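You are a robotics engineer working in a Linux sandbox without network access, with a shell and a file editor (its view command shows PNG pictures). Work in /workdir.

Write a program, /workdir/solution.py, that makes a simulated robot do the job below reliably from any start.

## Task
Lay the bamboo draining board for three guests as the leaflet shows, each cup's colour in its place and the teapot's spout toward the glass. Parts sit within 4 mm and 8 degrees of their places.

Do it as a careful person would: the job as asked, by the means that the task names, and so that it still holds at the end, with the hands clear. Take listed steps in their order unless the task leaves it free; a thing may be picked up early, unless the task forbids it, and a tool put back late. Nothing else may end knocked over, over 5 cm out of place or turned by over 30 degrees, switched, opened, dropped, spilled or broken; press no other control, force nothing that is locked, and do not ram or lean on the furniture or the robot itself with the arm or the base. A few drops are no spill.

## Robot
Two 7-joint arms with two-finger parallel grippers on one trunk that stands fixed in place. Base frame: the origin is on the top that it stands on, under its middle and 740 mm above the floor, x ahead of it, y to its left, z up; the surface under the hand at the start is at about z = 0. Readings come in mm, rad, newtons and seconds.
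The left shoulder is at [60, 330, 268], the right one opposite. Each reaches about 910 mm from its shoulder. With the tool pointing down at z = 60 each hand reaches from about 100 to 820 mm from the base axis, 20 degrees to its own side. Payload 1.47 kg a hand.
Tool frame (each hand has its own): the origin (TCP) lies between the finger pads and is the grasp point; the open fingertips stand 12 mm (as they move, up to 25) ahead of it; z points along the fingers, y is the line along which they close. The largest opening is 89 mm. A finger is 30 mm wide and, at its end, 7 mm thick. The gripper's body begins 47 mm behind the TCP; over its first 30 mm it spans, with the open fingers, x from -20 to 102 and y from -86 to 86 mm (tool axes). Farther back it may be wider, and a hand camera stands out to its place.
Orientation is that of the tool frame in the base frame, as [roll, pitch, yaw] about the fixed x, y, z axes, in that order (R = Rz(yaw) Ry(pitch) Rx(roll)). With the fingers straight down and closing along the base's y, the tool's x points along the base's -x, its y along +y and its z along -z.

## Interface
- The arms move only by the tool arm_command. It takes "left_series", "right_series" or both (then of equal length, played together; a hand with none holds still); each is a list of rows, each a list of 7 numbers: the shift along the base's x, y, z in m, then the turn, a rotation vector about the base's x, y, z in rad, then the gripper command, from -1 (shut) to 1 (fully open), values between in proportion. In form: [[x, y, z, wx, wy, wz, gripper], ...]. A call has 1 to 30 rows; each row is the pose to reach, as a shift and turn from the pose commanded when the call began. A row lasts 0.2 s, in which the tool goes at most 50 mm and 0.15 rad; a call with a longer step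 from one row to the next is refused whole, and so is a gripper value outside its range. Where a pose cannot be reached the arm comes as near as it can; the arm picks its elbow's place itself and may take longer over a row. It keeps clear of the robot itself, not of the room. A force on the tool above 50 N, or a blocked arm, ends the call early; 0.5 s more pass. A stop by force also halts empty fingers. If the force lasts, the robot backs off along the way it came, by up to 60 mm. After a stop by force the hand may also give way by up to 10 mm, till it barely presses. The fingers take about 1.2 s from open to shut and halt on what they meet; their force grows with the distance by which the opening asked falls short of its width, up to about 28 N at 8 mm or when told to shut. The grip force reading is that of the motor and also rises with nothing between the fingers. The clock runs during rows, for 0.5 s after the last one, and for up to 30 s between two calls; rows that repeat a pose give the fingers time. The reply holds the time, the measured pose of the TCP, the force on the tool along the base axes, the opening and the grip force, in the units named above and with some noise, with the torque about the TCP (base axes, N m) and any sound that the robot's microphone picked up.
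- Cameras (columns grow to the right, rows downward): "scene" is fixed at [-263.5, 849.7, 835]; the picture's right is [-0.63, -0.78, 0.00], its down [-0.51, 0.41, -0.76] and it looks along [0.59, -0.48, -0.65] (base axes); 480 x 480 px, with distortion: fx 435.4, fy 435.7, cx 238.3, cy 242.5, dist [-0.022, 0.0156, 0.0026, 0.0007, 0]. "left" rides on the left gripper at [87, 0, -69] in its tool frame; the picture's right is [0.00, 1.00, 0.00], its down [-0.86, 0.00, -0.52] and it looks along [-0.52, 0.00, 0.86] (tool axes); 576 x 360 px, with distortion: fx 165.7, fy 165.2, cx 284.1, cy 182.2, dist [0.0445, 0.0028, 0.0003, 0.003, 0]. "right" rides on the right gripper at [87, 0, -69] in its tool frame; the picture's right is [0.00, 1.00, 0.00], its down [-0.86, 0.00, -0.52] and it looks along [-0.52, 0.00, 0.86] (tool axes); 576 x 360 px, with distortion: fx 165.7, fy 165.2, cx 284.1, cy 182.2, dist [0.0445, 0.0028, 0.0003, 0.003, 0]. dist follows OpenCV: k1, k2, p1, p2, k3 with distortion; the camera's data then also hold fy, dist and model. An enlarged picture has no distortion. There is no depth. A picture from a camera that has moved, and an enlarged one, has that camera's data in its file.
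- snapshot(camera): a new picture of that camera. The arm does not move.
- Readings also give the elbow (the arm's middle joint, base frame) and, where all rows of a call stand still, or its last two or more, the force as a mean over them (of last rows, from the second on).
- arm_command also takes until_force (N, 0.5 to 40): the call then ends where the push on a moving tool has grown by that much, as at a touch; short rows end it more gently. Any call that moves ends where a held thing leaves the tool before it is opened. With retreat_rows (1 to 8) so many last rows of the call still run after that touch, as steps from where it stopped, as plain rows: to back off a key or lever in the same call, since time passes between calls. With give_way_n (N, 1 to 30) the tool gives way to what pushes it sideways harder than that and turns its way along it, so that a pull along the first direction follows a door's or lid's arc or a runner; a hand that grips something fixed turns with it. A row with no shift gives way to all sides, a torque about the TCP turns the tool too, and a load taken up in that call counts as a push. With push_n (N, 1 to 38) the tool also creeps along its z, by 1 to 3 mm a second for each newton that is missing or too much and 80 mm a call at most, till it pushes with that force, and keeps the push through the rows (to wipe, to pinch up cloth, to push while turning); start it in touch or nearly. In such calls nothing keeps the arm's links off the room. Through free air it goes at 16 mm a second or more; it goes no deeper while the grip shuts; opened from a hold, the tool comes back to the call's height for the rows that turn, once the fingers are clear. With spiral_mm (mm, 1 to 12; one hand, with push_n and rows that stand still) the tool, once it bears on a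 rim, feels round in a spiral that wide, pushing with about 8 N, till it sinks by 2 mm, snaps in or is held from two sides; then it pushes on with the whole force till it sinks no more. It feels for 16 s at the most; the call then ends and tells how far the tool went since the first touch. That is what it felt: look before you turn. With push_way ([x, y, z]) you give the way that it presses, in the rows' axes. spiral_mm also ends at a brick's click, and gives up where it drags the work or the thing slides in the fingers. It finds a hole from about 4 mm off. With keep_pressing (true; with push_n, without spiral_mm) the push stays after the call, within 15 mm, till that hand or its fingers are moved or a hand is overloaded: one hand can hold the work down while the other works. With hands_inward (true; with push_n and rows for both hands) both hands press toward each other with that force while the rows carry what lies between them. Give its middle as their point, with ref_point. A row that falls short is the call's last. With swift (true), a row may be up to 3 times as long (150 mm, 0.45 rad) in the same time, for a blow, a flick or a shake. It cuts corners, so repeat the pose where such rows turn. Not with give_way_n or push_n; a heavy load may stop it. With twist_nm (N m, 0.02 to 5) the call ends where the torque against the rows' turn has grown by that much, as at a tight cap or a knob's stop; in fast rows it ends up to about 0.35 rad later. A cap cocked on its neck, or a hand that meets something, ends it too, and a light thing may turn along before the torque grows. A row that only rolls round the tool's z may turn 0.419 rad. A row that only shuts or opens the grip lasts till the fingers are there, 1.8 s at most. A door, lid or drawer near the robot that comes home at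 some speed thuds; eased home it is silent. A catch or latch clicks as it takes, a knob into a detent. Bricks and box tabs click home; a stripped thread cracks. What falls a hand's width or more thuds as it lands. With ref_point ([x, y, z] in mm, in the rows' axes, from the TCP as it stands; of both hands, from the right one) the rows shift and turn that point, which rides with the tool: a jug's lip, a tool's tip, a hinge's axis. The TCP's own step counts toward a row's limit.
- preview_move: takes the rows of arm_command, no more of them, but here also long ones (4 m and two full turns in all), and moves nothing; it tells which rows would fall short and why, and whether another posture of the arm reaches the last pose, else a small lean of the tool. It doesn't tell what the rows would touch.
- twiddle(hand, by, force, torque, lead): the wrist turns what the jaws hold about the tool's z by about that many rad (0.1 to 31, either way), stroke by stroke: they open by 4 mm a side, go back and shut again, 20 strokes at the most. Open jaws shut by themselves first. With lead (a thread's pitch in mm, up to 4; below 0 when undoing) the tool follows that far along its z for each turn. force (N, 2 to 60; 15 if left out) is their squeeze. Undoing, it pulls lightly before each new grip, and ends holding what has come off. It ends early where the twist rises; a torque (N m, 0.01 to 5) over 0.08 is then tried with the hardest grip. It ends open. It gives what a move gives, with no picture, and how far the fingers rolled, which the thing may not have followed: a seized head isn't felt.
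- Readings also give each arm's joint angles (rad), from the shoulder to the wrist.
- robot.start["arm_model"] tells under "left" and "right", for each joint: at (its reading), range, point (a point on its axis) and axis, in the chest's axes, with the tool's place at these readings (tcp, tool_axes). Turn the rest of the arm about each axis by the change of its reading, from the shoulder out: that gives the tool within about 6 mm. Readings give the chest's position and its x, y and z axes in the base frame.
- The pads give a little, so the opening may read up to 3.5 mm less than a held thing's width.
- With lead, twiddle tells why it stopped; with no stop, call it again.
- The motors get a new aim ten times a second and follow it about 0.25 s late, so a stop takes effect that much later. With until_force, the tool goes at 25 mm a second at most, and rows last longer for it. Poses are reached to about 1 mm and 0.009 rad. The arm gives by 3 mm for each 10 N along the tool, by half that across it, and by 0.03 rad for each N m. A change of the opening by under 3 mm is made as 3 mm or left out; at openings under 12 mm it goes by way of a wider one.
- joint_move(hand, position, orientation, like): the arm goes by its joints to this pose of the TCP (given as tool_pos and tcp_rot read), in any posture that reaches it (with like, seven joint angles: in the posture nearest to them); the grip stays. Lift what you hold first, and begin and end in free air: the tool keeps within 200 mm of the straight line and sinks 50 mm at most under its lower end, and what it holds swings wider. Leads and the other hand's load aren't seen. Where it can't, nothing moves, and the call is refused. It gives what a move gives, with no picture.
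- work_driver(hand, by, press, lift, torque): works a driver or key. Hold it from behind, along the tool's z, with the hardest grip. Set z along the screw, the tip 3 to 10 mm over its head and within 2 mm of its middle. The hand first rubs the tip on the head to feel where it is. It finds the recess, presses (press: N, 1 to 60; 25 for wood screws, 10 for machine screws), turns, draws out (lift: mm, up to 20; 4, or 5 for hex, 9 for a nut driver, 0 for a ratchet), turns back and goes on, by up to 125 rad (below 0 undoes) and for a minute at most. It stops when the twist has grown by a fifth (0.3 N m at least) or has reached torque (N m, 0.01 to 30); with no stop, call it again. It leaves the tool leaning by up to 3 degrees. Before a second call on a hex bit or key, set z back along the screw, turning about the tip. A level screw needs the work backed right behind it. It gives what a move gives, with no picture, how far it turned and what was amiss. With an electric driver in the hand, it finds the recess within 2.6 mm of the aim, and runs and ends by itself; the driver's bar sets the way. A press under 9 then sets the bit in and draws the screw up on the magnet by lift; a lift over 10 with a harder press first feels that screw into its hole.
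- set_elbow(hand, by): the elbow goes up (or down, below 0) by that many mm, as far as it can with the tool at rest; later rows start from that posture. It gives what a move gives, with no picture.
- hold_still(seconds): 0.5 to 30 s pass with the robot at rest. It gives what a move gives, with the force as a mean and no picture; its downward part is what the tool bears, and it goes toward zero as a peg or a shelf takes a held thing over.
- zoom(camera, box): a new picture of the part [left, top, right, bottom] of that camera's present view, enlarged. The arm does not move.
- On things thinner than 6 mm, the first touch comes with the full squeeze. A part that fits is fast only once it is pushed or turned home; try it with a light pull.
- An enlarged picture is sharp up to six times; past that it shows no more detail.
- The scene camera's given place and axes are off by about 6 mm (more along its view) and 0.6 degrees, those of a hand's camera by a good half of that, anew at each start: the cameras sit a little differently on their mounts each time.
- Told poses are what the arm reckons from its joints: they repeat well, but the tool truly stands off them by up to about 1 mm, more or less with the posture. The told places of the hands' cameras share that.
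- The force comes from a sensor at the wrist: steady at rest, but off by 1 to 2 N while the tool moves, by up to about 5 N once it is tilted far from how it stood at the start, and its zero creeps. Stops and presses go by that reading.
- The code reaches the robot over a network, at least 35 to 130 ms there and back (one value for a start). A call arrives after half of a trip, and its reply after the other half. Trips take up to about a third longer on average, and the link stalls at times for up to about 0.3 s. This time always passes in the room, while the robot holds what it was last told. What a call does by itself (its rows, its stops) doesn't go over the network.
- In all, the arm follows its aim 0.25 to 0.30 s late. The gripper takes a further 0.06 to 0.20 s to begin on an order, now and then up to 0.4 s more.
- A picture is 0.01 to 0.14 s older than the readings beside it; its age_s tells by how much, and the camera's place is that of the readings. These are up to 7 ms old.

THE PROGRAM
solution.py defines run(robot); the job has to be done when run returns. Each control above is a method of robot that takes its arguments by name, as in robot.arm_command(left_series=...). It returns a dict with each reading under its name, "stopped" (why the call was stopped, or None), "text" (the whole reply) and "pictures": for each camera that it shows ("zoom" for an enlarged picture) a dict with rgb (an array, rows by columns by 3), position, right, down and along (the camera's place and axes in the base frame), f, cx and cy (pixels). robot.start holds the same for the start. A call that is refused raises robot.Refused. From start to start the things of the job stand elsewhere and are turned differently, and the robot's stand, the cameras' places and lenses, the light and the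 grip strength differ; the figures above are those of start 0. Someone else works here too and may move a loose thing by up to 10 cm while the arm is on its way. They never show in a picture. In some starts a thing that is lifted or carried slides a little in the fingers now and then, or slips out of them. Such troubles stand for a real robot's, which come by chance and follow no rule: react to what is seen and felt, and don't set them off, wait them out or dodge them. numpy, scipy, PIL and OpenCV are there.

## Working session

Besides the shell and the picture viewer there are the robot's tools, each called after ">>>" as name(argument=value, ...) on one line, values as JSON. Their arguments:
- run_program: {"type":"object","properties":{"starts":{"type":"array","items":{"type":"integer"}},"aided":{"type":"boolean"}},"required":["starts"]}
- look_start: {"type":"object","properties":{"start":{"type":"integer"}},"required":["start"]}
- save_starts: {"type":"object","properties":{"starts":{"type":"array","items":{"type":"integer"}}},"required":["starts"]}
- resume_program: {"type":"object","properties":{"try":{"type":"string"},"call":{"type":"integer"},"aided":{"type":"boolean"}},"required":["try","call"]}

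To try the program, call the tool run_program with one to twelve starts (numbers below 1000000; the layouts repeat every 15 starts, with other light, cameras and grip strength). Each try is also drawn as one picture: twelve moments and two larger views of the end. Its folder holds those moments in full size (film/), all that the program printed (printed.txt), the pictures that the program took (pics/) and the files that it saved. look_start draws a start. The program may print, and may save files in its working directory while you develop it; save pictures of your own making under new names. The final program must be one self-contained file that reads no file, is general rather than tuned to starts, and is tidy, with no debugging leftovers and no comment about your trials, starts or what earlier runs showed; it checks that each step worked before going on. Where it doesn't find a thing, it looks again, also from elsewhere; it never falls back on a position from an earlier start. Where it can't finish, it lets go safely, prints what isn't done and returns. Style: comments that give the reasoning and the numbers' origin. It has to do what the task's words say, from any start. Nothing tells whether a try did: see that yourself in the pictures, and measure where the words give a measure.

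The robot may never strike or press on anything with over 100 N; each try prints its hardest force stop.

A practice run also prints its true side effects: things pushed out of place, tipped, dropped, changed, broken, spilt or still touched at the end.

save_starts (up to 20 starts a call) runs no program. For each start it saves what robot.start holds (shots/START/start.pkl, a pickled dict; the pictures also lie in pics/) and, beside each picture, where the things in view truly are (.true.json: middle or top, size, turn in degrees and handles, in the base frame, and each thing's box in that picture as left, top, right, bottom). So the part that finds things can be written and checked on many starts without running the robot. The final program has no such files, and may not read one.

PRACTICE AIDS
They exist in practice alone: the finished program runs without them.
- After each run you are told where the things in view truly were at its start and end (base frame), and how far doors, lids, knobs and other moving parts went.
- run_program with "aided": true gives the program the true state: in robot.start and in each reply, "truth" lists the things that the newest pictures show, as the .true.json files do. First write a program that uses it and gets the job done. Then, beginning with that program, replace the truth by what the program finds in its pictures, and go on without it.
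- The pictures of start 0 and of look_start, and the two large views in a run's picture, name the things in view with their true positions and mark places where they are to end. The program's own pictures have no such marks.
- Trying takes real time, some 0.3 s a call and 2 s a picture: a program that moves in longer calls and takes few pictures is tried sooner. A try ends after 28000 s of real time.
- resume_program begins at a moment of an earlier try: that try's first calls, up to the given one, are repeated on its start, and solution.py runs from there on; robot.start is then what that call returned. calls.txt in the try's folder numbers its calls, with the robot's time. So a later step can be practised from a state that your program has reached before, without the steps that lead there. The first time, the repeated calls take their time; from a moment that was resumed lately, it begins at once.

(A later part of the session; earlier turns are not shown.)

```bash
cd /workdir && ls && wc -l src/*.py && cat build.sh && cat dev/x9.py && cat src/70_job.py
```

```text
build.sh
dev
lg.sh
log.txt
mont.py
pics
runs
shots
solution.py
src
start0
tab.py
  103 src/10_geometry.py
  186 src/20_shapes.py
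  311 src/30_vision.py
  212 src/40_arm.py
  234 src/50_scene.py
  232 src/60_planner.py
  484 src/70_job.py
 1762 total
#!/bin/sh
# build.sh        -> dev build with logging;  build.sh final -> clean build
cd /workdir
if [ "$1" = final ]; then cat src/*.py | grep -v '#D$' > solution.py; else cat src/*.py dev/hooks.py $1 > solution.py; fi
python3 -c "import ast;ast.parse(open('solution.py').read())"

def _knock(job, name):
    thing=[p for p in job.scene.parts if p.name==name][0]
    for _ in range(3):
        try:
            plan=job.planner.plan_aside(thing); arm=plan.arm
            job.pick(thing,plan); goal=job.carry(thing,plan.spot,0); break
        except Trouble as t:
            log('TROUBLE knock',t)
            if thing.carrier is plan.arm: job.free_hand(thing)
    else: return
    for sign in (-1,1):
        hinge=pose_of(thing.pose[:3,3]); hinge[:3,:3]=arm.aim[:3,:3]
        tool=hinge@pose_of(turn=(0,-sign*0.75,0))@inverse(hinge)@arm.aim
        tool=raised(tool,-thing.pose[2,3]+thing.shape.width*.35+12)
        if arm.reaches(tool): break
    arm.slide(tool,10); arm.grip(FULL_OPENING); arm.slide(raised(arm.aim,120))
    x,y=thing.pose[:2,3]; job.scene.forget(thing); job.look_for_lost(x,y,300)
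    log('KNOCKED',name,thing.has_fallen,None if thing.pose is None else true_error(thing,thing.pose),[ (t['centre'],t.get('tilt')) for t in _S['truth'] if name.split()[-2] in t['name'] and name.split()[-1] in t['name'] and name.split()[0] in t['name']])
def _work(self):
    self.find_board(); self.survey(); self.look_everywhere()
    for name in ('leaf jar','green aroma cup'): _knock(self,name)
    for _ in range(3):
        self.lay_parts(); self.inspect()
        if all(part.is_home for part in self.scene.parts): break
Job.work=_work


# ---------------------------------------------------------------------------
# The job.
# ---------------------------------------------------------------------------

TOUCH = 5.0         # N; the force reading is off by up to 2 N while the tool moves
SQUEEZE = 5.0       # mm, for about 17 N; fingers told to shut would snap at a part as it slips, and throw it over
FULL_SQUEEZE = 9.0  # for the coasters, which can't fall over, but swivel when they are held off their middle
SURVEY_HEIGHT = 300  # of the TCP, which keeps the fingertips over the leaflet's 265 mm
PARK_HEIGHT = 450    # over the other hand's camera, and so out of its pictures
TRIES = 18           # for one part; every fifth goes to a fresh look at everything
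# Twists at which the camera's 120 degrees add up to a circle.  From one place a round thing
# passes for a smaller one nearer by, so a search has to see everything from two.
ALL_ROUND = (-2.1, 0.0, 2.1)
TWICE_ROUND = (-2.6, -1.56, -0.52, 0.52, 1.56, 2.6)


class Job:
    def __init__(self, robot):
        self.arms = [Arm(robot, side) for side in ("left", "right")]
        self.scene = Scene()
        self.planner = Planner(self.scene, self.arms)
        self.parked = set()

    # Moving about.

    def follow(self, arm, stances):
        rise = stances[0][2] - arm.aim[2, 3]
        if rise > 1 and not arm.slide(raised(arm.aim, rise)):
            raise Trouble(f"the {arm.side} hand could not rise")
        for a, b in zip(stances, stances[1:]):
            # The joints bow a way by about 12 mm in 160, which is within the room left for it.
            # A leaning tool strays from the blend as it twists or tips, so it goes in shorter pieces too.
            radius, _, height, twist, lean = abs(b - a)
            pieces = 1 + int(max(np.hypot(radius, height) / 160, lean / 0.55, twist * max(abs(a[4]), abs(b[4])) / 0.8))
            for stance in np.linspace(a, b, pieces + 1)[1:]:
                arm.swing(arm.tool_at(stance))

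    def travel(self, arm, goal):
        """Straight up, across by the joints, and straight down to the goal."""
        stances = self.planner.way(arm, goal, DETOURS)
        log("  travel", arm.side, np.array(stances))  #D
        self.parked.discard(arm)
        try:
            self.follow(arm, stances)
        except OutOfReach:
            # The robot knows its own body better; the widest detour keeps farthest from it.
            self.follow(arm, self.planner.way(arm, goal, DETOURS[-1:]))
        if not arm.slide(goal):
            raise OutOfReach(f"the {arm.side} hand could not come down")

    def park(self, arm):
        """High up and out to its own side, as far as the wall lets it."""
        if arm not in self.parked:
            sideways = self.scene.wall.pose[1, 3] - 150 - arm.shoulder[1]
            goal = arm.tool_at((330, min(0.9 * arm.outward, np.arcsin(np.clip(sideways / 330, -0.3, 1))), PARK_HEIGHT, 0, 0))
            try:
                self.travel(arm, goal)
            except OutOfReach:
                # High over everything, the robot can be left to find its own way round its body.
                arm.slide(raised(arm.aim, PARK_HEIGHT - arm.aim[2, 3]))
                arm.swing(goal)
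            self.parked.add(arm)

    def use(self, arm):
        for other in self.arms:
            if other is not arm:
                self.park(other)

    def look_from(self, arm, x, y, height, look, twists=ALL_ROUND):
        """The pictures that look() takes as the wrist turns, from over this point or as near to it as is easy."""
        self.use(arm)
        radius, azimuth, *_ = arm.stance_of(tool_pose((x, y, height), 0))
        azimuth, views = np.clip(azimuth, -MAX_AZIMUTH, MAX_AZIMUTH), []
        for twist in sorted(twists, reverse=bool(arm.stance_of(arm.aim)[3] > 0)):
            # Near the other arm the robot may refuse; a look from farther back then has to do.
            for limit in (560, 460, 360):
                try:
                    self.travel(arm, arm.tool_at((np.clip(radius, 330, limit), azimuth, height, twist, 0)))
                except OutOfReach:
                    continue
                views += look()
                break
        return views

    def handiest(self, x, y):
        return min(self.arms, key=lambda arm: arm.stretch(x, y))

    # Finding things.

    def look_at_board(self, arm, count):
        """In so many pictures side by side."""
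        cuts = np.linspace(-175, 175, count + 1)
        return [view for left, right in zip(cuts, cuts[1:]) for view in arm.look_at(
            apply(self.scene.board.pose, corners((left - 10, right + 10, -110, 110, BOARD_TOP, 100))))]

    def find_board(self):
        """Nothing is known yet, so the hands stay high, each in front of its own shoulder."""
        for arm in self.arms:
            arm.slide(raised(arm.aim, max(0, SURVEY_HEIGHT + 30 - arm.aim[2, 3])))
        views = []
        for twist, azimuth in ((0, -0.4), (2, -0.3), (-2, -0.3)):
            # The hand that is farther over on the other's side makes room first.
            for arm in sorted(self.arms, key=lambda arm: arm.outward * arm.aim[1, 3]):
                arm.swing(arm.tool_at((420, azimuth * arm.outward, SURVEY_HEIGHT + 30, twist, 0)))
                views += arm.look_wide(2)
            guesses = search(BOARD, views, (100, 650, -650, 650), 3)
            # The cameras' mounts are not measured yet, so pictures disagree by some millimetres.
            pose, score, _ = best_fit(BOARD, guesses, views, FLAT * 7, (12, 8, 5, 3, 2))
            log("board", pose[:3, 3], score)  #D
            if score > THERE:
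                self.scene.lay_out(pose)
                return
        raise Trouble("the board is not to be seen")

    def survey(self):
        """Each hand looks all round from two stations on its side, and measures its mount on the board."""
        scene, views = self.scene, []
        for arm in self.arms:
            x, y = scene.board.pose[:2, 3]
            high = [view for aside in (430, 150)
                    for view in self.look_from(arm, 350, y + arm.outward * aside, SURVEY_HEIGHT, lambda: arm.look_wide(3))]
            low = self.look_from(arm, x, y, 180, lambda: self.look_at_board(arm, 2))
            arm.mount, pose = fit_mount(BOARD, scene.board.pose, high + low)
            score, _ = support(BOARD, pose, low)
            log("mount", arm.mount[:3, 3], Rotation.from_matrix(arm.mount[:3, :3]).as_rotvec() * 1000, pose[:3, 3], np.degrees(yaw_of(pose)), score)  #D
            if score < FOUND:
                raise Trouble("the board is not where it was first seen")
            scene.board.put(pose)
            views += high
        scene.find_leaflet(views)
        scene.find(scene.parts, views, scene.table)

    def look_for_lost(self, x, y, reach):
        """Look all round from over a point for whatever is missing."""
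        lost = self.scene.lost()
        if lost:
            arm = self.handiest(x, y)
            views = self.look_from(arm, x, y, SURVEY_HEIGHT, lambda: arm.look_wide(3), TWICE_ROUND)
            x0, x1, y0, y1 = self.scene.table
            self.scene.find(lost, views, (max(x0, x - reach), min(x1, x + reach), max(y0, y - reach), min(y1, y + reach)))

    def look_everywhere(self):
        """A part on its side is recognised only from within some 250 mm, so the stations stand close together."""
        y = self.scene.board.pose[1, 3]
        stations = [upright(x, y + aside) for x in (220, 460) for aside in (-450, -150, 150, 450)]
        for station in sorted(stations, key=lambda station: apart(station, self.scene.last_loss)):
            self.look_for_lost(*station[:2, 3], 450)

    def check_board(self, views):
        """Measure the board afresh: a hand's errors then drop out of its aim."""
        scene = self.scene
        pose, score, seen = scene.measure(scene.board, views, 130, UPRIGHT)
        # From low down, the parts on it may leave too little in sight to tell anything.
        if seen > 0.25:
            if score < FOUND:
                raise Trouble("the board is not to be seen")
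            scene.board.put(pose)

    def check_board_round(self, arm, place, reach):
        self.check_board(arm.look_at(corners((*around(place, reach), BOARD_TOP, BOARD_TOP))))

    def check_neighbours(self, arm, place, thing):
        """Someone may have moved a thing by up to 100 mm, and the hand needs some 90 mm round it."""
        scene = self.scene
        views = arm.look_at(corners((*around(place, 170), 0, 50)))
        for other in (scene.board, *scene.loose()):
            if other is not thing and gap(place[None, :3, 3] * (1, 1, 0), np.array(other.blocks())) < 100:
                last = other.pose
                _, score, seen = scene.measure(other, views, 6, FLAT)
                # If it turns up nowhere else, it may just be in shade, and its place is still kept clear of.
                if score < THERE and seen > 0.5 and not self.look_nearby(other, views):
                    other.put(last)

    def look_nearby(self, thing, views):
        """Search these pictures for a thing that is not where it was; tells whether it turned up."""
        scene, last = self.scene, thing.pose
        if thing is scene.board:
            pose, score, seen = scene.measure(thing, views, 130, FLAT)
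            thing.put(pose)
            return score > FOUND and seen > 0.3
        scene.forget(thing)
        scene.find([thing], views, around(last, 140))
        return thing.offset is not None

    def measure_close(self, arm, thing, freedom):
        return self.scene.measure(thing, arm.look_at(thing.surround), 12, freedom)

    def sight(self, arm, thing, freedom):
        """Measure a part from close by.  If it is gone, look for it, and have the step begun again."""
        pose, score, seen = self.measure_close(arm, thing, freedom)
        if score > THERE and seen > 0.25:
            return thing.seen_at(pose)
        x, y = thing.pose[:2, 3]
        if not self.look_nearby(thing, arm.look_wide(2)):
            self.look_for_lost(x, y, 250)
        raise Trouble(f"the {thing.name} is not where it was")

    def inspect(self):
        """Measure everything on the board from all round, and check the cups' colours."""
        scene = self.scene
        x, y = scene.board.pose[:2, 3]
        arm = self.handiest(x, y)
        views = self.look_from(arm, x, y, 220, lambda: self.look_at_board(arm, 3))
        self.check_board(views)
        for part in scene.parts:
            if part.carrier is not None:
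                # Little shows of a part that bears another; how that one stands tells the rest.
                freedom = FLAT if any(other.carrier is part for other in scene.parts) else ASKEW
                pose, score, seen = scene.measure(part, views, 6, freedom)
                if seen > 0.7 and not (score > THERE and part.sits(pose)):
                    # Nothing that was laid is touched again without a closer look.
                    x, y = part.pose[:2, 3]
                    arm = self.handiest(x, y)
                    close = self.look_from(arm, x, y, 170, lambda: arm.look_at(part.surround))
                    pose, score, seen = scene.measure(part, close, 12, freedom)
                if seen > 0.7 and score > THERE:
                    part.seen_at(pose)
                elif seen > 0.7:
                    scene.forget(part)
                log("  inspect", part.name, None if part.offset is None else (inverse(part.goal) @ part.pose)[:3, 3], part.is_home)  #D
        for shape in (AROMA_CUP, TASTING_CUP):
            scene.sort_by_colour([part for part in scene.parts if part.shape is shape and part.carrier is not None], views)

    # Handling a part.

    def approach(self, arm, tool, rise):
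        """Go to so far over a pose; one that the arm turns out not to reach is not planned again."""
        try:
            self.travel(arm, raised(tool, rise))
            if not arm.reaches(tool):
                raise OutOfReach(f"the {arm.side} hand does not reach down there")
        except OutOfReach:
            self.planner.refused.append((arm, tool))
            raise

    def lower(self, arm, tool):
        """Come down feeling for a touch; what is met on the way is left again at once."""
        if not arm.slide(tool, 5, until_force=TOUCH):
            log("  stopped", arm.stopped, (arm.pose - tool)[:3, 3])  #D
            arm.slide(raised(arm.aim, 20))
            raise Trouble(f"the {arm.side} hand met something")

    def pick(self, thing, plan):
        arm, shape, planned = plan.arm, thing.shape, levelled(thing.pose)
        grip, opening = inverse(planned) @ plan.pick, shape.width + OPEN_TO_PICK
        on_table = planned[2, 3] < 3 and tilt_of(thing.pose) < 0.03
        self.use(arm)
        # The fingers narrow before they set out and widen only over the part.
        arm.grip(min(arm.asked, opening))
        self.approach(arm, plan.pick, hover_height(shape))
        arm.grip(opening)
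        self.check_neighbours(arm, planned, thing)
        # Look from the hover, from just over the part, and with the fingers round it.
        for rise, freedom in ((shape.height - shape.tips + 10, FLAT), (0, UPRIGHT)):
            self.sight(arm, thing, freedom if on_table else ASKEW)
            if thing.is_home:
                raise Trouble(f"the {thing.name} is in its place after all")
            tool = shape.turned_like(levelled(thing.pose), planned) @ grip
            if apart(tool, plan.pick) > 10 or self.planner.strain(arm, tool, 0, opening, self.scene.blocks(thing)) == np.inf:
                raise Trouble(f"things have moved round the {thing.name}")
            self.lower(arm, raised(tool, rise))
        self.sight(arm, thing, UPRIGHT if on_table else ASKEW)
        arm.grip(shape.width - (FULL_SQUEEZE if shape is COASTER else SQUEEZE))
        log("  gripped", arm.opening, "offset", (inverse(arm.pose) @ thing.pose)[:3, 3])  #D
        if arm.is_empty or arm.opening > shape.width + 2.5:
            arm.grip(opening)
            raise Trouble(f"the fingers did not close on the {thing.name} as they should")
        thing.put(thing.pose, arm)
        self.scene.begun = True
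        self.check_hold(thing)
        arm.slide(raised(arm.aim, 20), 7)
        self.check_hold(thing)

    def check_hold(self, thing):
        """Measure how a part sits in the fingers, where it may have slid."""
        arm = thing.carrier
        if arm.is_empty:
            raise Trouble(f"the {thing.name} has slipped")
        # In the slanted grip the rim is seen edge-on, which tells nothing sure.
        if abs(thing.offset[2, 2]) > 0.8:
            pose, score, _ = self.measure_close(arm, thing, ASKEW)
            log("  hold", arm.opening, (inverse(arm.pose) @ pose)[:3, 3])  #D
            if score > THERE:
                thing.put(pose, arm)

    def goal_seen(self, thing, spot, reach):
        """Where the held part is to go, by a fresh look."""
        if spot is not None:
            return spot
        arm, base = thing.carrier, thing.base
        self.check_board_round(arm, thing.goal, reach)
        if base is not self.scene.board:
            pose, score, seen = self.scene.measure(base, arm.look_at(base.points), 3, FLAT)
            if seen > 0.5 and score < THERE:
                self.scene.forget(base)
                raise Trouble(f"the {base.name} is not where it was")
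            if seen > 0.5 and score > 0.65:
                base.put(pose, base.carrier)
        return thing.goal

    def carry(self, thing, spot, sink):
        """Bring the held part over its goal, and once more if the goal has moved or the part has swivelled meanwhile."""
        arm, goal = thing.carrier, thing.goal if spot is None else spot
        for _ in range(4):
            strain, tool = self.planner.best_place(arm, thing, goal, inverse(thing.offset))
            if strain == np.inf:
                break
            try:
                self.approach(arm, tool, sink + HOVER)
            except OutOfReach:
                continue
            finally:
                self.check_hold(thing)
            planned, goal = goal, self.goal_seen(thing, spot, 150)
            self.check_neighbours(arm, goal, thing)
            if apart(planned, goal) < 10 and tilt_of(thing.pose) < 0.2:
                return goal
        raise NoRoom(f"the {arm.side} hand has no room to set the {thing.name} down")

    def place(self, thing, spot):
        """Set the held part into its seat, or down on this spot of the table."""
        arm, sink = thing.carrier, thing.sink if spot is None else 0
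        goal = self.carry(thing, spot, sink)

        def aim(rise):
            return raised(thing.shape.turned_like(goal, thing.pose) @ inverse(thing.offset), rise)

        self.lower(arm, aim(sink + 5))
        for attempt in range(4):
            self.check_hold(thing)
            goal = self.goal_seen(thing, spot, 110)
            arm.slide(aim(sink + 2))
            log("  over", (inverse(goal) @ thing.pose)[:3, 3], "tool err", (arm.pose - arm.aim)[:3, 3])  #D
            arm.slide(aim(-8), 2, until_force=TOUCH - 1)
            log("  down", (inverse(goal) @ thing.pose)[:3, 3], bool(arm.stopped))  #D
            if attempt > 0 and thing.pose[2, 3] - goal[2, 3] > 3:
                # Twice on the seat's edge: the aim is off by more than the play, so feel round for the seat.
                arm.slide(arm.aim, push_n=6, spiral_mm=4, push_way=[0, 0, -1])
                log("  spiral", (inverse(goal) @ thing.pose)[:3, 3], arm.reply["text"][:500])  #D
            if thing.pose[2, 3] - goal[2, 3] < 3 or attempt == 3:
                break
            arm.slide(raised(arm.aim, 5))
        self.let_go(thing, goal, spot is None)

    def let_go(self, thing, goal, on_base):
        arm, shape = thing.carrier, thing.shape
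        pose = shape.turned_like(thing.pose, goal)
        arm.grip(shape.width + OPEN_TO_LEAVE)
        thing.put(pose if on_base else upright(*pose[:2, 3], goal[2, 3], yaw_of(pose)), thing.base if on_base else None)
        # Slowly, in case the part clings to a pad.
        arm.slide(raised(arm.aim, shape.height - shape.tips + 15), 12)
        if on_base:
            self.check_board_round(arm, goal, 110)
            self.sight(arm, thing, ASKEW)
        log("  left", (inverse(thing.goal if on_base else goal) @ thing.pose)[:3, 3], "home", thing.is_home)  #D

    def let_down(self, thing, spots):
        """With the hand leaning as it is, lower a part that may hang anyhow till the table bears it."""
        arm = thing.carrier
        for spot in spots:
            radius, azimuth, *_ = arm.stance_of(tool_pose(spot[:3, 3], 0))
            try:
                self.travel(arm, arm.tool_at((radius, azimuth, 150, 0, arm.stance_of(arm.aim)[4])))
                break
            except OutOfReach:
                continue
        # Twice a touch is enough to swivel it level again.
        arm.slide(raised(arm.aim, -arm.aim[2, 3]), 5, until_force=2 * TOUCH)

    def free_hand(self, thing):
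        """Set a held part down anywhere on the table, or find where it fell."""
        arm = thing.carrier
        spots = self.planner.free_spots(thing, [arm])
        for spot in spots if not arm.is_empty else []:
            try:
                return self.place(thing, spot)
            except NoRoom:
                continue
            except Trouble as trouble:
                log("TROUBLE (free_hand)", trouble)  #D
                break
        if not arm.is_empty:
            self.let_down(thing, spots)
        # Even a part that has slipped may have landed between the fingertips.
        arm.grip(thing.shape.width + OPEN_TO_LEAVE)
        x, y = thing.pose[:2, 3]
        self.scene.forget(thing)
        self.look_for_lost(x, y, 300)
        if any(part.carrier is not None for part in self.scene.parts):
            self.inspect()

    def move(self, thing, plan):
        log(thing.name, "plan", plan.cost, plan.arm.side, plan.arm.stance_of(plan.pick), None if plan.spot is None else plan.spot[:2, 3])  #D
        try:
            self.pick(thing, plan)
            if thing.has_fallen and plan.spot is None:
                thing.stand_up()
                self.free_hand(thing)
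            else:
                self.place(thing, plan.spot)
        except Trouble as trouble:
            log("TROUBLE (move)", trouble)  #D
            if thing.carrier is plan.arm:
                self.free_hand(thing)
            raise

    def take_stock(self):
        """When a step keeps failing, something is not where it is thought to be: look at everything afresh."""
        for arm in self.arms:
            self.park(arm)
        self.inspect()
        for part in self.scene.loose():
            self.scene.forget(part)
        self.look_for_lost(*self.scene.board.pose[:2, 3], 450)
        self.look_everywhere()

    def advance(self, thing):
        """Do the one thing that brings this part nearer to its place."""
        scene, planner = self.scene, self.planner
        # Parts that are up on the board or on another, but not in their places; the uppermost first.
        strays = [part for part in reversed(scene.parts)
                  if part is not thing and part.offset is not None and part.pose[2, 3] > 10 and not part.is_home]
        if thing.offset is None:
            self.look_everywhere()
        elif strays:
            self.move(strays[0], planner.plan_aside(strays[0]))
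        else:
            try:
                plan = planner.plan(thing)
            except NoRoom:
                others = [part for part in scene.loose() if part is not thing and apart(part.pose, thing.pose) < 150]
                if not others:
                    raise
                thing = min(others, key=lambda part: apart(part.pose, thing.pose))
                plan = planner.plan_aside(thing)
            self.move(thing, plan)

    def lay_parts(self):
        """Work on the first part that is not in its place; after any trouble, go on from what is then seen."""
        tries = dict.fromkeys(self.scene.parts, 0)
        while waiting := [part for part in self.scene.parts if not part.is_home]:
            thing = waiting[0]
            tries[thing] += 5 if thing.offset is None else 1
            if tries[thing] > TRIES:
                raise Trouble(f"giving up on the {thing.name}")
            try:
                if tries[thing] % 5 == 0:
                    self.take_stock()
                else:
                    self.advance(thing)
            except Trouble as trouble:
                print(trouble)
                log("TROUBLE", trouble)  #D

    def work(self):
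        self.find_board()
        self.survey()
        self.look_everywhere()
        for _ in range(3):
            self.lay_parts()
            self.inspect()
            if all(part.is_home for part in self.scene.parts):
                break

    def retire(self):
        for arm in self.arms:
            try:
                self.park(arm)
            except Trouble as trouble:
                print(trouble)


def run(robot):
    job = Job(robot)
    try:
        job.work()
    except Trouble as trouble:
        print(trouble)
    if job.scene.table is not None:
        job.retire()
    undone = [part.name for part in job.scene.parts if not part.is_home]
    print("Not done: " + ", ".join(undone) if undone else "The board is laid.")
```

```bash
cd /workdir && cat src/10_geometry.py src/20_shapes.py
```

```text
import itertools
from collections import Counter
from dataclasses import dataclass
from functools import cache, cached_property

import cv2
import numpy as np
from scipy import fft, ndimage
from scipy.spatial import Delaunay
from scipy.spatial.transform import Rotation

# ---------------------------------------------------------------------------
# Geometry.  Lengths are in mm, angles in rad, poses are 4 x 4 matrices.
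# ---------------------------------------------------------------------------

UP = np.array([0.0, 0.0, 1.0])


def pose_of(position=(0, 0, 0), turn=(0, 0, 0)):
    pose = np.eye(4)
    pose[:3, :3] = Rotation.from_rotvec(turn).as_matrix()
    pose[:3, 3] = position
    return pose


def upright(x, y, z=0.0, yaw=0.0):
    return pose_of((x, y, z), (0, 0, yaw))


def raised(pose, by):
    return upright(0, 0, by) @ pose


def apply(pose, points):
    return np.asarray(points, float) @ pose[:3, :3].T + pose[:3, 3]


def inverse(pose):
    return np.linalg.inv(pose)


def nudged(pose, step):
    """The pose shifted by step[:3] and turned about its own origin by step[3:]."""
    moved = pose_of(pose[:3, 3] + step[:3], step[3:])
    moved[:3, :3] = moved[:3, :3] @ pose[:3, :3]
    return moved


def yaw_of(pose):
    return np.arctan2(pose[1, 0], pose[0, 0])


def tilt_of(pose):
    return np.arccos(np.clip(pose[2, 2], -1, 1))


def levelled(pose):
    return upright(*pose[:3, 3], yaw_of(pose))


def apart(a, b):
    """Distance between two poses as seen from above."""
    return np.hypot(*(a[:2, 3] - b[:2, 3]))


def wrap(angle, period=2 * np.pi):
    return (angle + period / 2) % period - period / 2


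def corners(box):
    """The eight corners of a box given as (x0, x1, y0, y1, z0, z1)."""
    return np.array(list(itertools.product(box[0:2], box[2:4], box[4:6])), float)


# An outline is an array with one row for each edge point: its place, its
# tangent, and +1 / -1 / 0 for a brighter left side / right side / either.

def circle(radius, z, centre=(0, 0), bright=0, spacing=2.0):
    angle = np.linspace(0, 2 * np.pi, max(16, int(2 * np.pi * radius / spacing)), endpoint=False)
    cos, sin, one = np.cos(angle), np.sin(angle), np.ones_like(angle)
    return np.c_[centre[0] + radius * cos, centre[1] + radius * sin, z * one, -sin, cos, 0 * one, bright * one]


def segment(start, end, bright=0, spacing=2.0):
    start, end = np.array(start, float), np.array(end, float)
    length = np.linalg.norm(end - start)
    count = max(1, int(length / spacing))
    points = start + np.outer((np.arange(count) + 0.5) / count, end - start)
    return np.c_[points, np.tile((end - start) / length, (count, 1)), np.full(count, bright)]


def polygon(ends, bright=0, spacing=2.0):
    return np.vstack([segment(a, b, bright, spacing) for a, b in zip(ends, ends[1:] + ends[:1])])


def rectangle(length, width, z, centre=(0, 0), bright=0, spacing=2.0):
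    return polygon([(centre[0] + i * length / 2, centre[1] + j * width / 2, z)
                    for i, j in ((-1, -1), (1, -1), (1, 1), (-1, 1))], bright, spacing)


def carried(pose, outline):
    return np.c_[apply(pose, outline[:, :3]), outline[:, 3:6] @ pose[:3, :3].T, outline[:, 6]]



# ---------------------------------------------------------------------------
# The things of the job.  Their sizes are measured from close pictures; each
# has its origin in the middle of its foot, and z up.
# ---------------------------------------------------------------------------

@dataclass(eq=False)
class Shape:
    edges: np.ndarray        # its sharp edges
    body: list               # blocks that enclose it: (x, y, half length, half width, rounding, top, slant toward y)
    width: float = 0.0       # between the pads
    tips: float = 0.0        # how high over its foot the fingertips go
    period: float = 0.0      # the turn after which it looks the same; 0 if it is round
    grain: float = 1.0       # of the grid on which it is searched for
    skirt: np.ndarray = None  # edges at the foot of a wall, which show only from their right side
    tubes: np.ndarray = None  # an outline of centre lines, with a radius in the last column
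    skin: np.ndarray = None  # points all over a rounded body, where its edges alone would tell too little
    plan: np.ndarray = None  # the level outline that is searched for; by default the edges level with the first
    stands: np.ndarray = None  # of a part on its side: where its upright frame lies

    def __post_init__(self):
        if self.plan is None:
            self.plan = self.edges[self.edges[:, 2] == self.edges[:1, 2]]

    @property
    def height(self):
        return max(block[5] for block in self.body)

    @property
    def radius(self):
        return max(np.hypot(abs(x) + length, abs(y) + width) + rounding for x, y, length, width, rounding, *_ in self.body)

    @cached_property
    def hulls(self):
        """For each block, points round its bottom and its top."""
        ring = circle(1.0, 0.0)[:, :2] @ pose_of(turn=(0, 0, 0.01))[:2, :2]
        return [np.array([(u, v + slant * z, z) for u, v in (x, y) + np.sign(ring) * (length, width) + rounding * ring
                          for z in (0, top)]) for x, y, length, width, rounding, top, slant in self.body]

    def with_silhouette(self, outline, pose, eye):
        """This outline less what the rounded body hides, and that body's own outline against what lies behind it."""
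        sight = apply(pose, self.skin) - eye
        middle = sight.mean(axis=0)
        axes = Rotation.align_vectors([UP], [middle])[0].as_matrix()

        def flat(rays):
            return (np.linalg.norm(middle) * (rays @ axes[:2].T) / (rays @ axes[2])[:, None]).astype(np.float32)

        ring = sight[cv2.convexHull(flat(sight), returnPoints=False)[:, 0]]
        ring = np.vstack([ring, ring[0]])
        way = np.r_[0, np.cumsum(np.linalg.norm(np.diff(flat(ring), axis=0), axis=1))]
        points = np.array([np.interp(np.arange(0, way[-1], 1.0), way, column) for column in ring.T]).T
        rays = points / np.linalg.norm(points, axis=1, keepdims=True)
        along = np.roll(rays, -1, axis=0) - np.roll(rays, 1, axis=0)
        along /= np.linalg.norm(along, axis=1, keepdims=True)
        edges = outline[:, :3] - eye
        hidden = ((edges - middle) @ middle > 0) & (Delaunay(flat(ring)).find_simplex(flat(edges)) >= 0)
        return np.vstack([outline[~hidden], np.c_[eye + points, along, np.zeros(len(points))]])

    def turned_like(self, pose, other):
        """Of the poses in which it looks the same, the one that is turned most nearly like the other."""
        turn = yaw_of(inverse(pose) @ other)
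        return pose @ upright(0, 0, 0, turn - wrap(turn, self.period) if self.period else turn)

    def tube_outline(self, pose, eye):
        """Round tubes have no edges; their sides lie square to the line of sight."""
        lines = carried(pose, self.tubes)
        side = np.cross(lines[:, 3:6], lines[:, :3] - eye)
        side *= lines[:, 6:] / np.linalg.norm(side, axis=1, keepdims=True)
        outline = np.vstack([np.c_[lines[:, :3] + sign * side, lines[:, 3:6], np.zeros(len(lines))] for sign in (-1, 1)])
        # Behind the belly they are hidden, and before it they are clay on clay.
        sight = outline[:, :3] - eye
        miss = np.linalg.norm(np.cross(sight, apply(pose, BELLY) - eye), axis=1) / np.linalg.norm(sight, axis=1)
        return outline[miss > self.width / 2 + 3]

    def outline_from(self, pose, eye):
        outlines = [carried(pose, self.edges)]
        if self.skirt is not None:
            skirt = carried(pose, self.skirt)
            sight = eye - skirt[:, :3]
            facing = (np.cross(skirt[:, 3:6], pose[:3, 2]) * sight).sum(axis=1) / np.linalg.norm(sight, axis=1)
            outlines.append(skirt[facing > 0.15])
        if self.tubes is not None:
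            outlines.append(self.tube_outline(pose, eye))
        return np.vstack(outlines) if self.skin is None else self.with_silhouette(np.vstack(outlines), pose, eye)


def drum(radius, top, x=0.0, y=0.0):
    return x, y, 0.0, 0.0, radius, top, 0.0


def slab(length, width, top, x=0.0, y=0.0, slant=0.0):
    return x, y, length / 2, width / 2, 0.0, top, slant


def rim(outer, inner, z):
    return np.vstack([circle(outer, z, spacing=1.5), circle(inner, z, spacing=1.5)])


def turned(profile):
    """Points on a round body whose outside runs through these (radius, z)."""
    return np.vstack([circle(radius, z)[:, :3] for radius, z in profile])


def on_its_side(shape, side, tilt):
    """A round part as it lies, tilted so far: the origin is under its middle, and x points to its mouth."""
    stands = pose_of(turn=(0, tilt, 0)) @ pose_of((0, 0, -shape.height / 2))
    stands = raised(stands, -apply(stands, turned(side))[:, 2].min())
    skin = apply(stands, turned(side))
    ends = [(z - shape.height / 2, sign * radius, shape.width / 2) for sign in (1, -1) for radius, z in side[::sign]]
    return Shape(carried(stands, shape.edges), [slab(2 * abs(skin[:, 0]).max(), shape.width, skin[:, 2].max())],
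                 width=shape.width, tips=shape.width / 2 - 12, period=2 * np.pi, grain=shape.width / 14,
                 skin=skin, plan=polygon(ends), stands=stands)


def tube(joints):
    """A centre line through these (x, z, radius) in the teapot's middle plane."""
    return np.vstack([np.c_[line[:, :6], np.linspace(a[2], b[2], len(line))]
                      for a, b in zip(joints, joints[1:])
                      for line in [segment((a[0], 0, a[1]), (b[0], 0, b[1]), spacing=1.5)]])


BOARD_TOP, POCKET_FLOOR = 35.0, 29.0
BELLY = (0, 0, 28)
JAR_SIDE = [(22.4, 0), (23.4, 10), (25.8, 34), (25.4, 46), (20.6, 58), (19.3, 72.4)]
GLASS_SIDE = [(20.3, 0), (22.4, 2), (25.2, 6), (26.6, 10), (28, 18), (28.9, 27), (28, 46), (26.9, 66)]
AROMA_CUP_SIDE = [(12, 0), (14, 6), (15.4, 14), (16.2, 22), (16.5, 50)]
SPOUT = [(30, 19, 6.0), (41, 26, 5.0), (46, 39, 3.9), (52, 47, 3.2)]
HANDLE = [(-40 + 12 * np.cos(angle), 29 + 12 * np.sin(angle), 2.8) for angle in np.radians(np.arange(45, 316, 15))]

# The board's x runs to the robot's right and its y away from the robot.  Its
# top is brighter than the table and than the pockets, which tells the pockets'
# rims from their floors' edges.  The drain slots are too narrow to measure by.
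BOARD = Shape(np.vstack([rectangle(360, 220, BOARD_TOP, bright=1, spacing=3)]
                        + [circle(radius, BOARD_TOP, (x, 48), -1) for x, radius in ((-118, 25.2), (0, 30.2), (118, 22.2))]
                        + [rectangle(102.4, 54.4, BOARD_TOP, (x, -66), -1, 3) for x in (-113, 0, 113)]),
              [slab(360, 220, BOARD_TOP)], period=2 * np.pi, grain=3.0)

# The leaflet is an A3 sheet that leans back on a stand; its origin is the middle of its lower edge.
SHEET = [(-210, 0, 0), (210, 0, 0), (210, 134, 265), (-210, 134, 265)]
LEAFLET = Shape(polygon(SHEET, 1, 4), [slab(420, 196, 265, y=97, slant=134 / 265)], period=2 * np.pi, grain=3.0)

# The fingertips stop short of whatever the part is to stand in, and the pads cover its widest place.
JAR = Shape(circle(19.3, 72.4, spacing=1.0), [drum(26, 60), drum(20, 73)], width=52, tips=25,
            skirt=np.vstack([circle(18, 61, bright=1, spacing=0.5), circle(20, 61.2, spacing=1.0)]))
REST = Shape(rim(29, 20.2, 18), [drum(29, 18)], width=58, tips=8)
GLASS = Shape(rim(26.9, 23.8, 66), [drum(29, 66)], width=58, tips=18, skin=turned(GLASS_SIDE))
TEAPOT = Shape(rim(19.9, 16.8, 50), [drum(29, 50), slab(112, 12, 50)], width=58, tips=15, period=2 * np.pi,
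               tubes=np.vstack([tube(SPOUT), tube(HANDLE)]))
LID = Shape(np.vstack([circle(21, 8.8, spacing=1.0), circle(4, 29.2, spacing=1.0)]), [drum(21, 16), drum(7.5, 29)],
            width=14.5, tips=18, skirt=circle(21, 7, spacing=1.0),
            skin=turned([(5.6, 17), (7, 20), (7.1, 24.5), (4, 29.2)]))
SIEVE = Shape(rim(29.4, 26.3, 26), [drum(29.5, 26)], width=59, tips=18.5)
COASTER = Shape(np.vstack([rectangle(99.3, 51.3, 17), circle(13.6, 17, (-26, 0)), circle(13.6, 17, (26, 0))]),
                [slab(100, 52, 17)], width=52, tips=8, period=np.pi, grain=1.5)
AROMA_CUP = Shape(rim(16.5, 13.4, 50), [drum(16.5, 50)], width=33, tips=26)
TASTING_CUP = Shape(rim(24.5, 21.4, 31), [drum(24.5, 31)], width=49, tips=18)

# What is taller than its foot is wide may tip over if it slips, and then rests on the stretch of its side under its weight.
FALLEN = {JAR: on_its_side(JAR, JAR_SIDE, 1.6), GLASS: on_its_side(GLASS, GLASS_SIDE, 1.53),
          AROMA_CUP: on_its_side(AROMA_CUP, AROMA_CUP_SIDE, 1.55)}

# The robot's own stand: both arms' columns, and the camera pole with its drum and plate.
STAND = Shape(np.zeros((0, 7)), [drum(62, 340, 60, 330), drum(62, 340, 60, -330), drum(52, 75, -5),
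                                 slab(202, 60, 112, -29), drum(25, 900, -10)])
# The table is 1400 by 850 mm, with the board near its middle and a wall at its left end.
TABLE_HALF, TABLE_FRONT = 690.0, 760.0
WALL = Shape(np.zeros((0, 7)), [slab(3000, 100, 2000, y=50)])

# The guests' colours from the left, as log(green / red) and log(blue / green) inside a cup.
# A colour cast moves these by up to 0.2, under half of the way from one to another.
TINTS = {"green": (0.4, -0.38), "white": (0.0, -0.1), "blue": (0.58, 0.63)}

# The leaflet's steps in their order: the part, its shape, what it stands on,
# its foot's place on that, and how deep it sinks in there.  The teapot's x is
# its spout, and the glass lies toward the board's +x.
STEPS = ([("leaf jar", JAR, "board", (-118, 48, POCKET_FLOOR), 6),
          ("pot rest", REST, "board", (0, 48, POCKET_FLOOR), 6),
          ("glass", GLASS, "board", (118, 48, POCKET_FLOOR), 6),
          ("teapot", TEAPOT, "pot rest", (0, 0, 13), 5),
          ("sieve", SIEVE, "glass", (0, 0, 50.2), 16),
          ("lid", LID, "teapot", (0, 0, 42.6), 7)]
         + [(f"{guest} cups' coaster", COASTER, "board", (113 * (k - 1), -66, POCKET_FLOOR), 6) for k, guest in enumerate(TINTS)]
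         + [(f"{guest} aroma cup", AROMA_CUP, f"{guest} cups' coaster", (-26, 0, 12.1), 5) for guest in TINTS]
         + [(f"{guest} tasting cup", TASTING_CUP, f"{guest} cups' coaster", (26, 0, 12.1), 5) for guest in TINTS])
```

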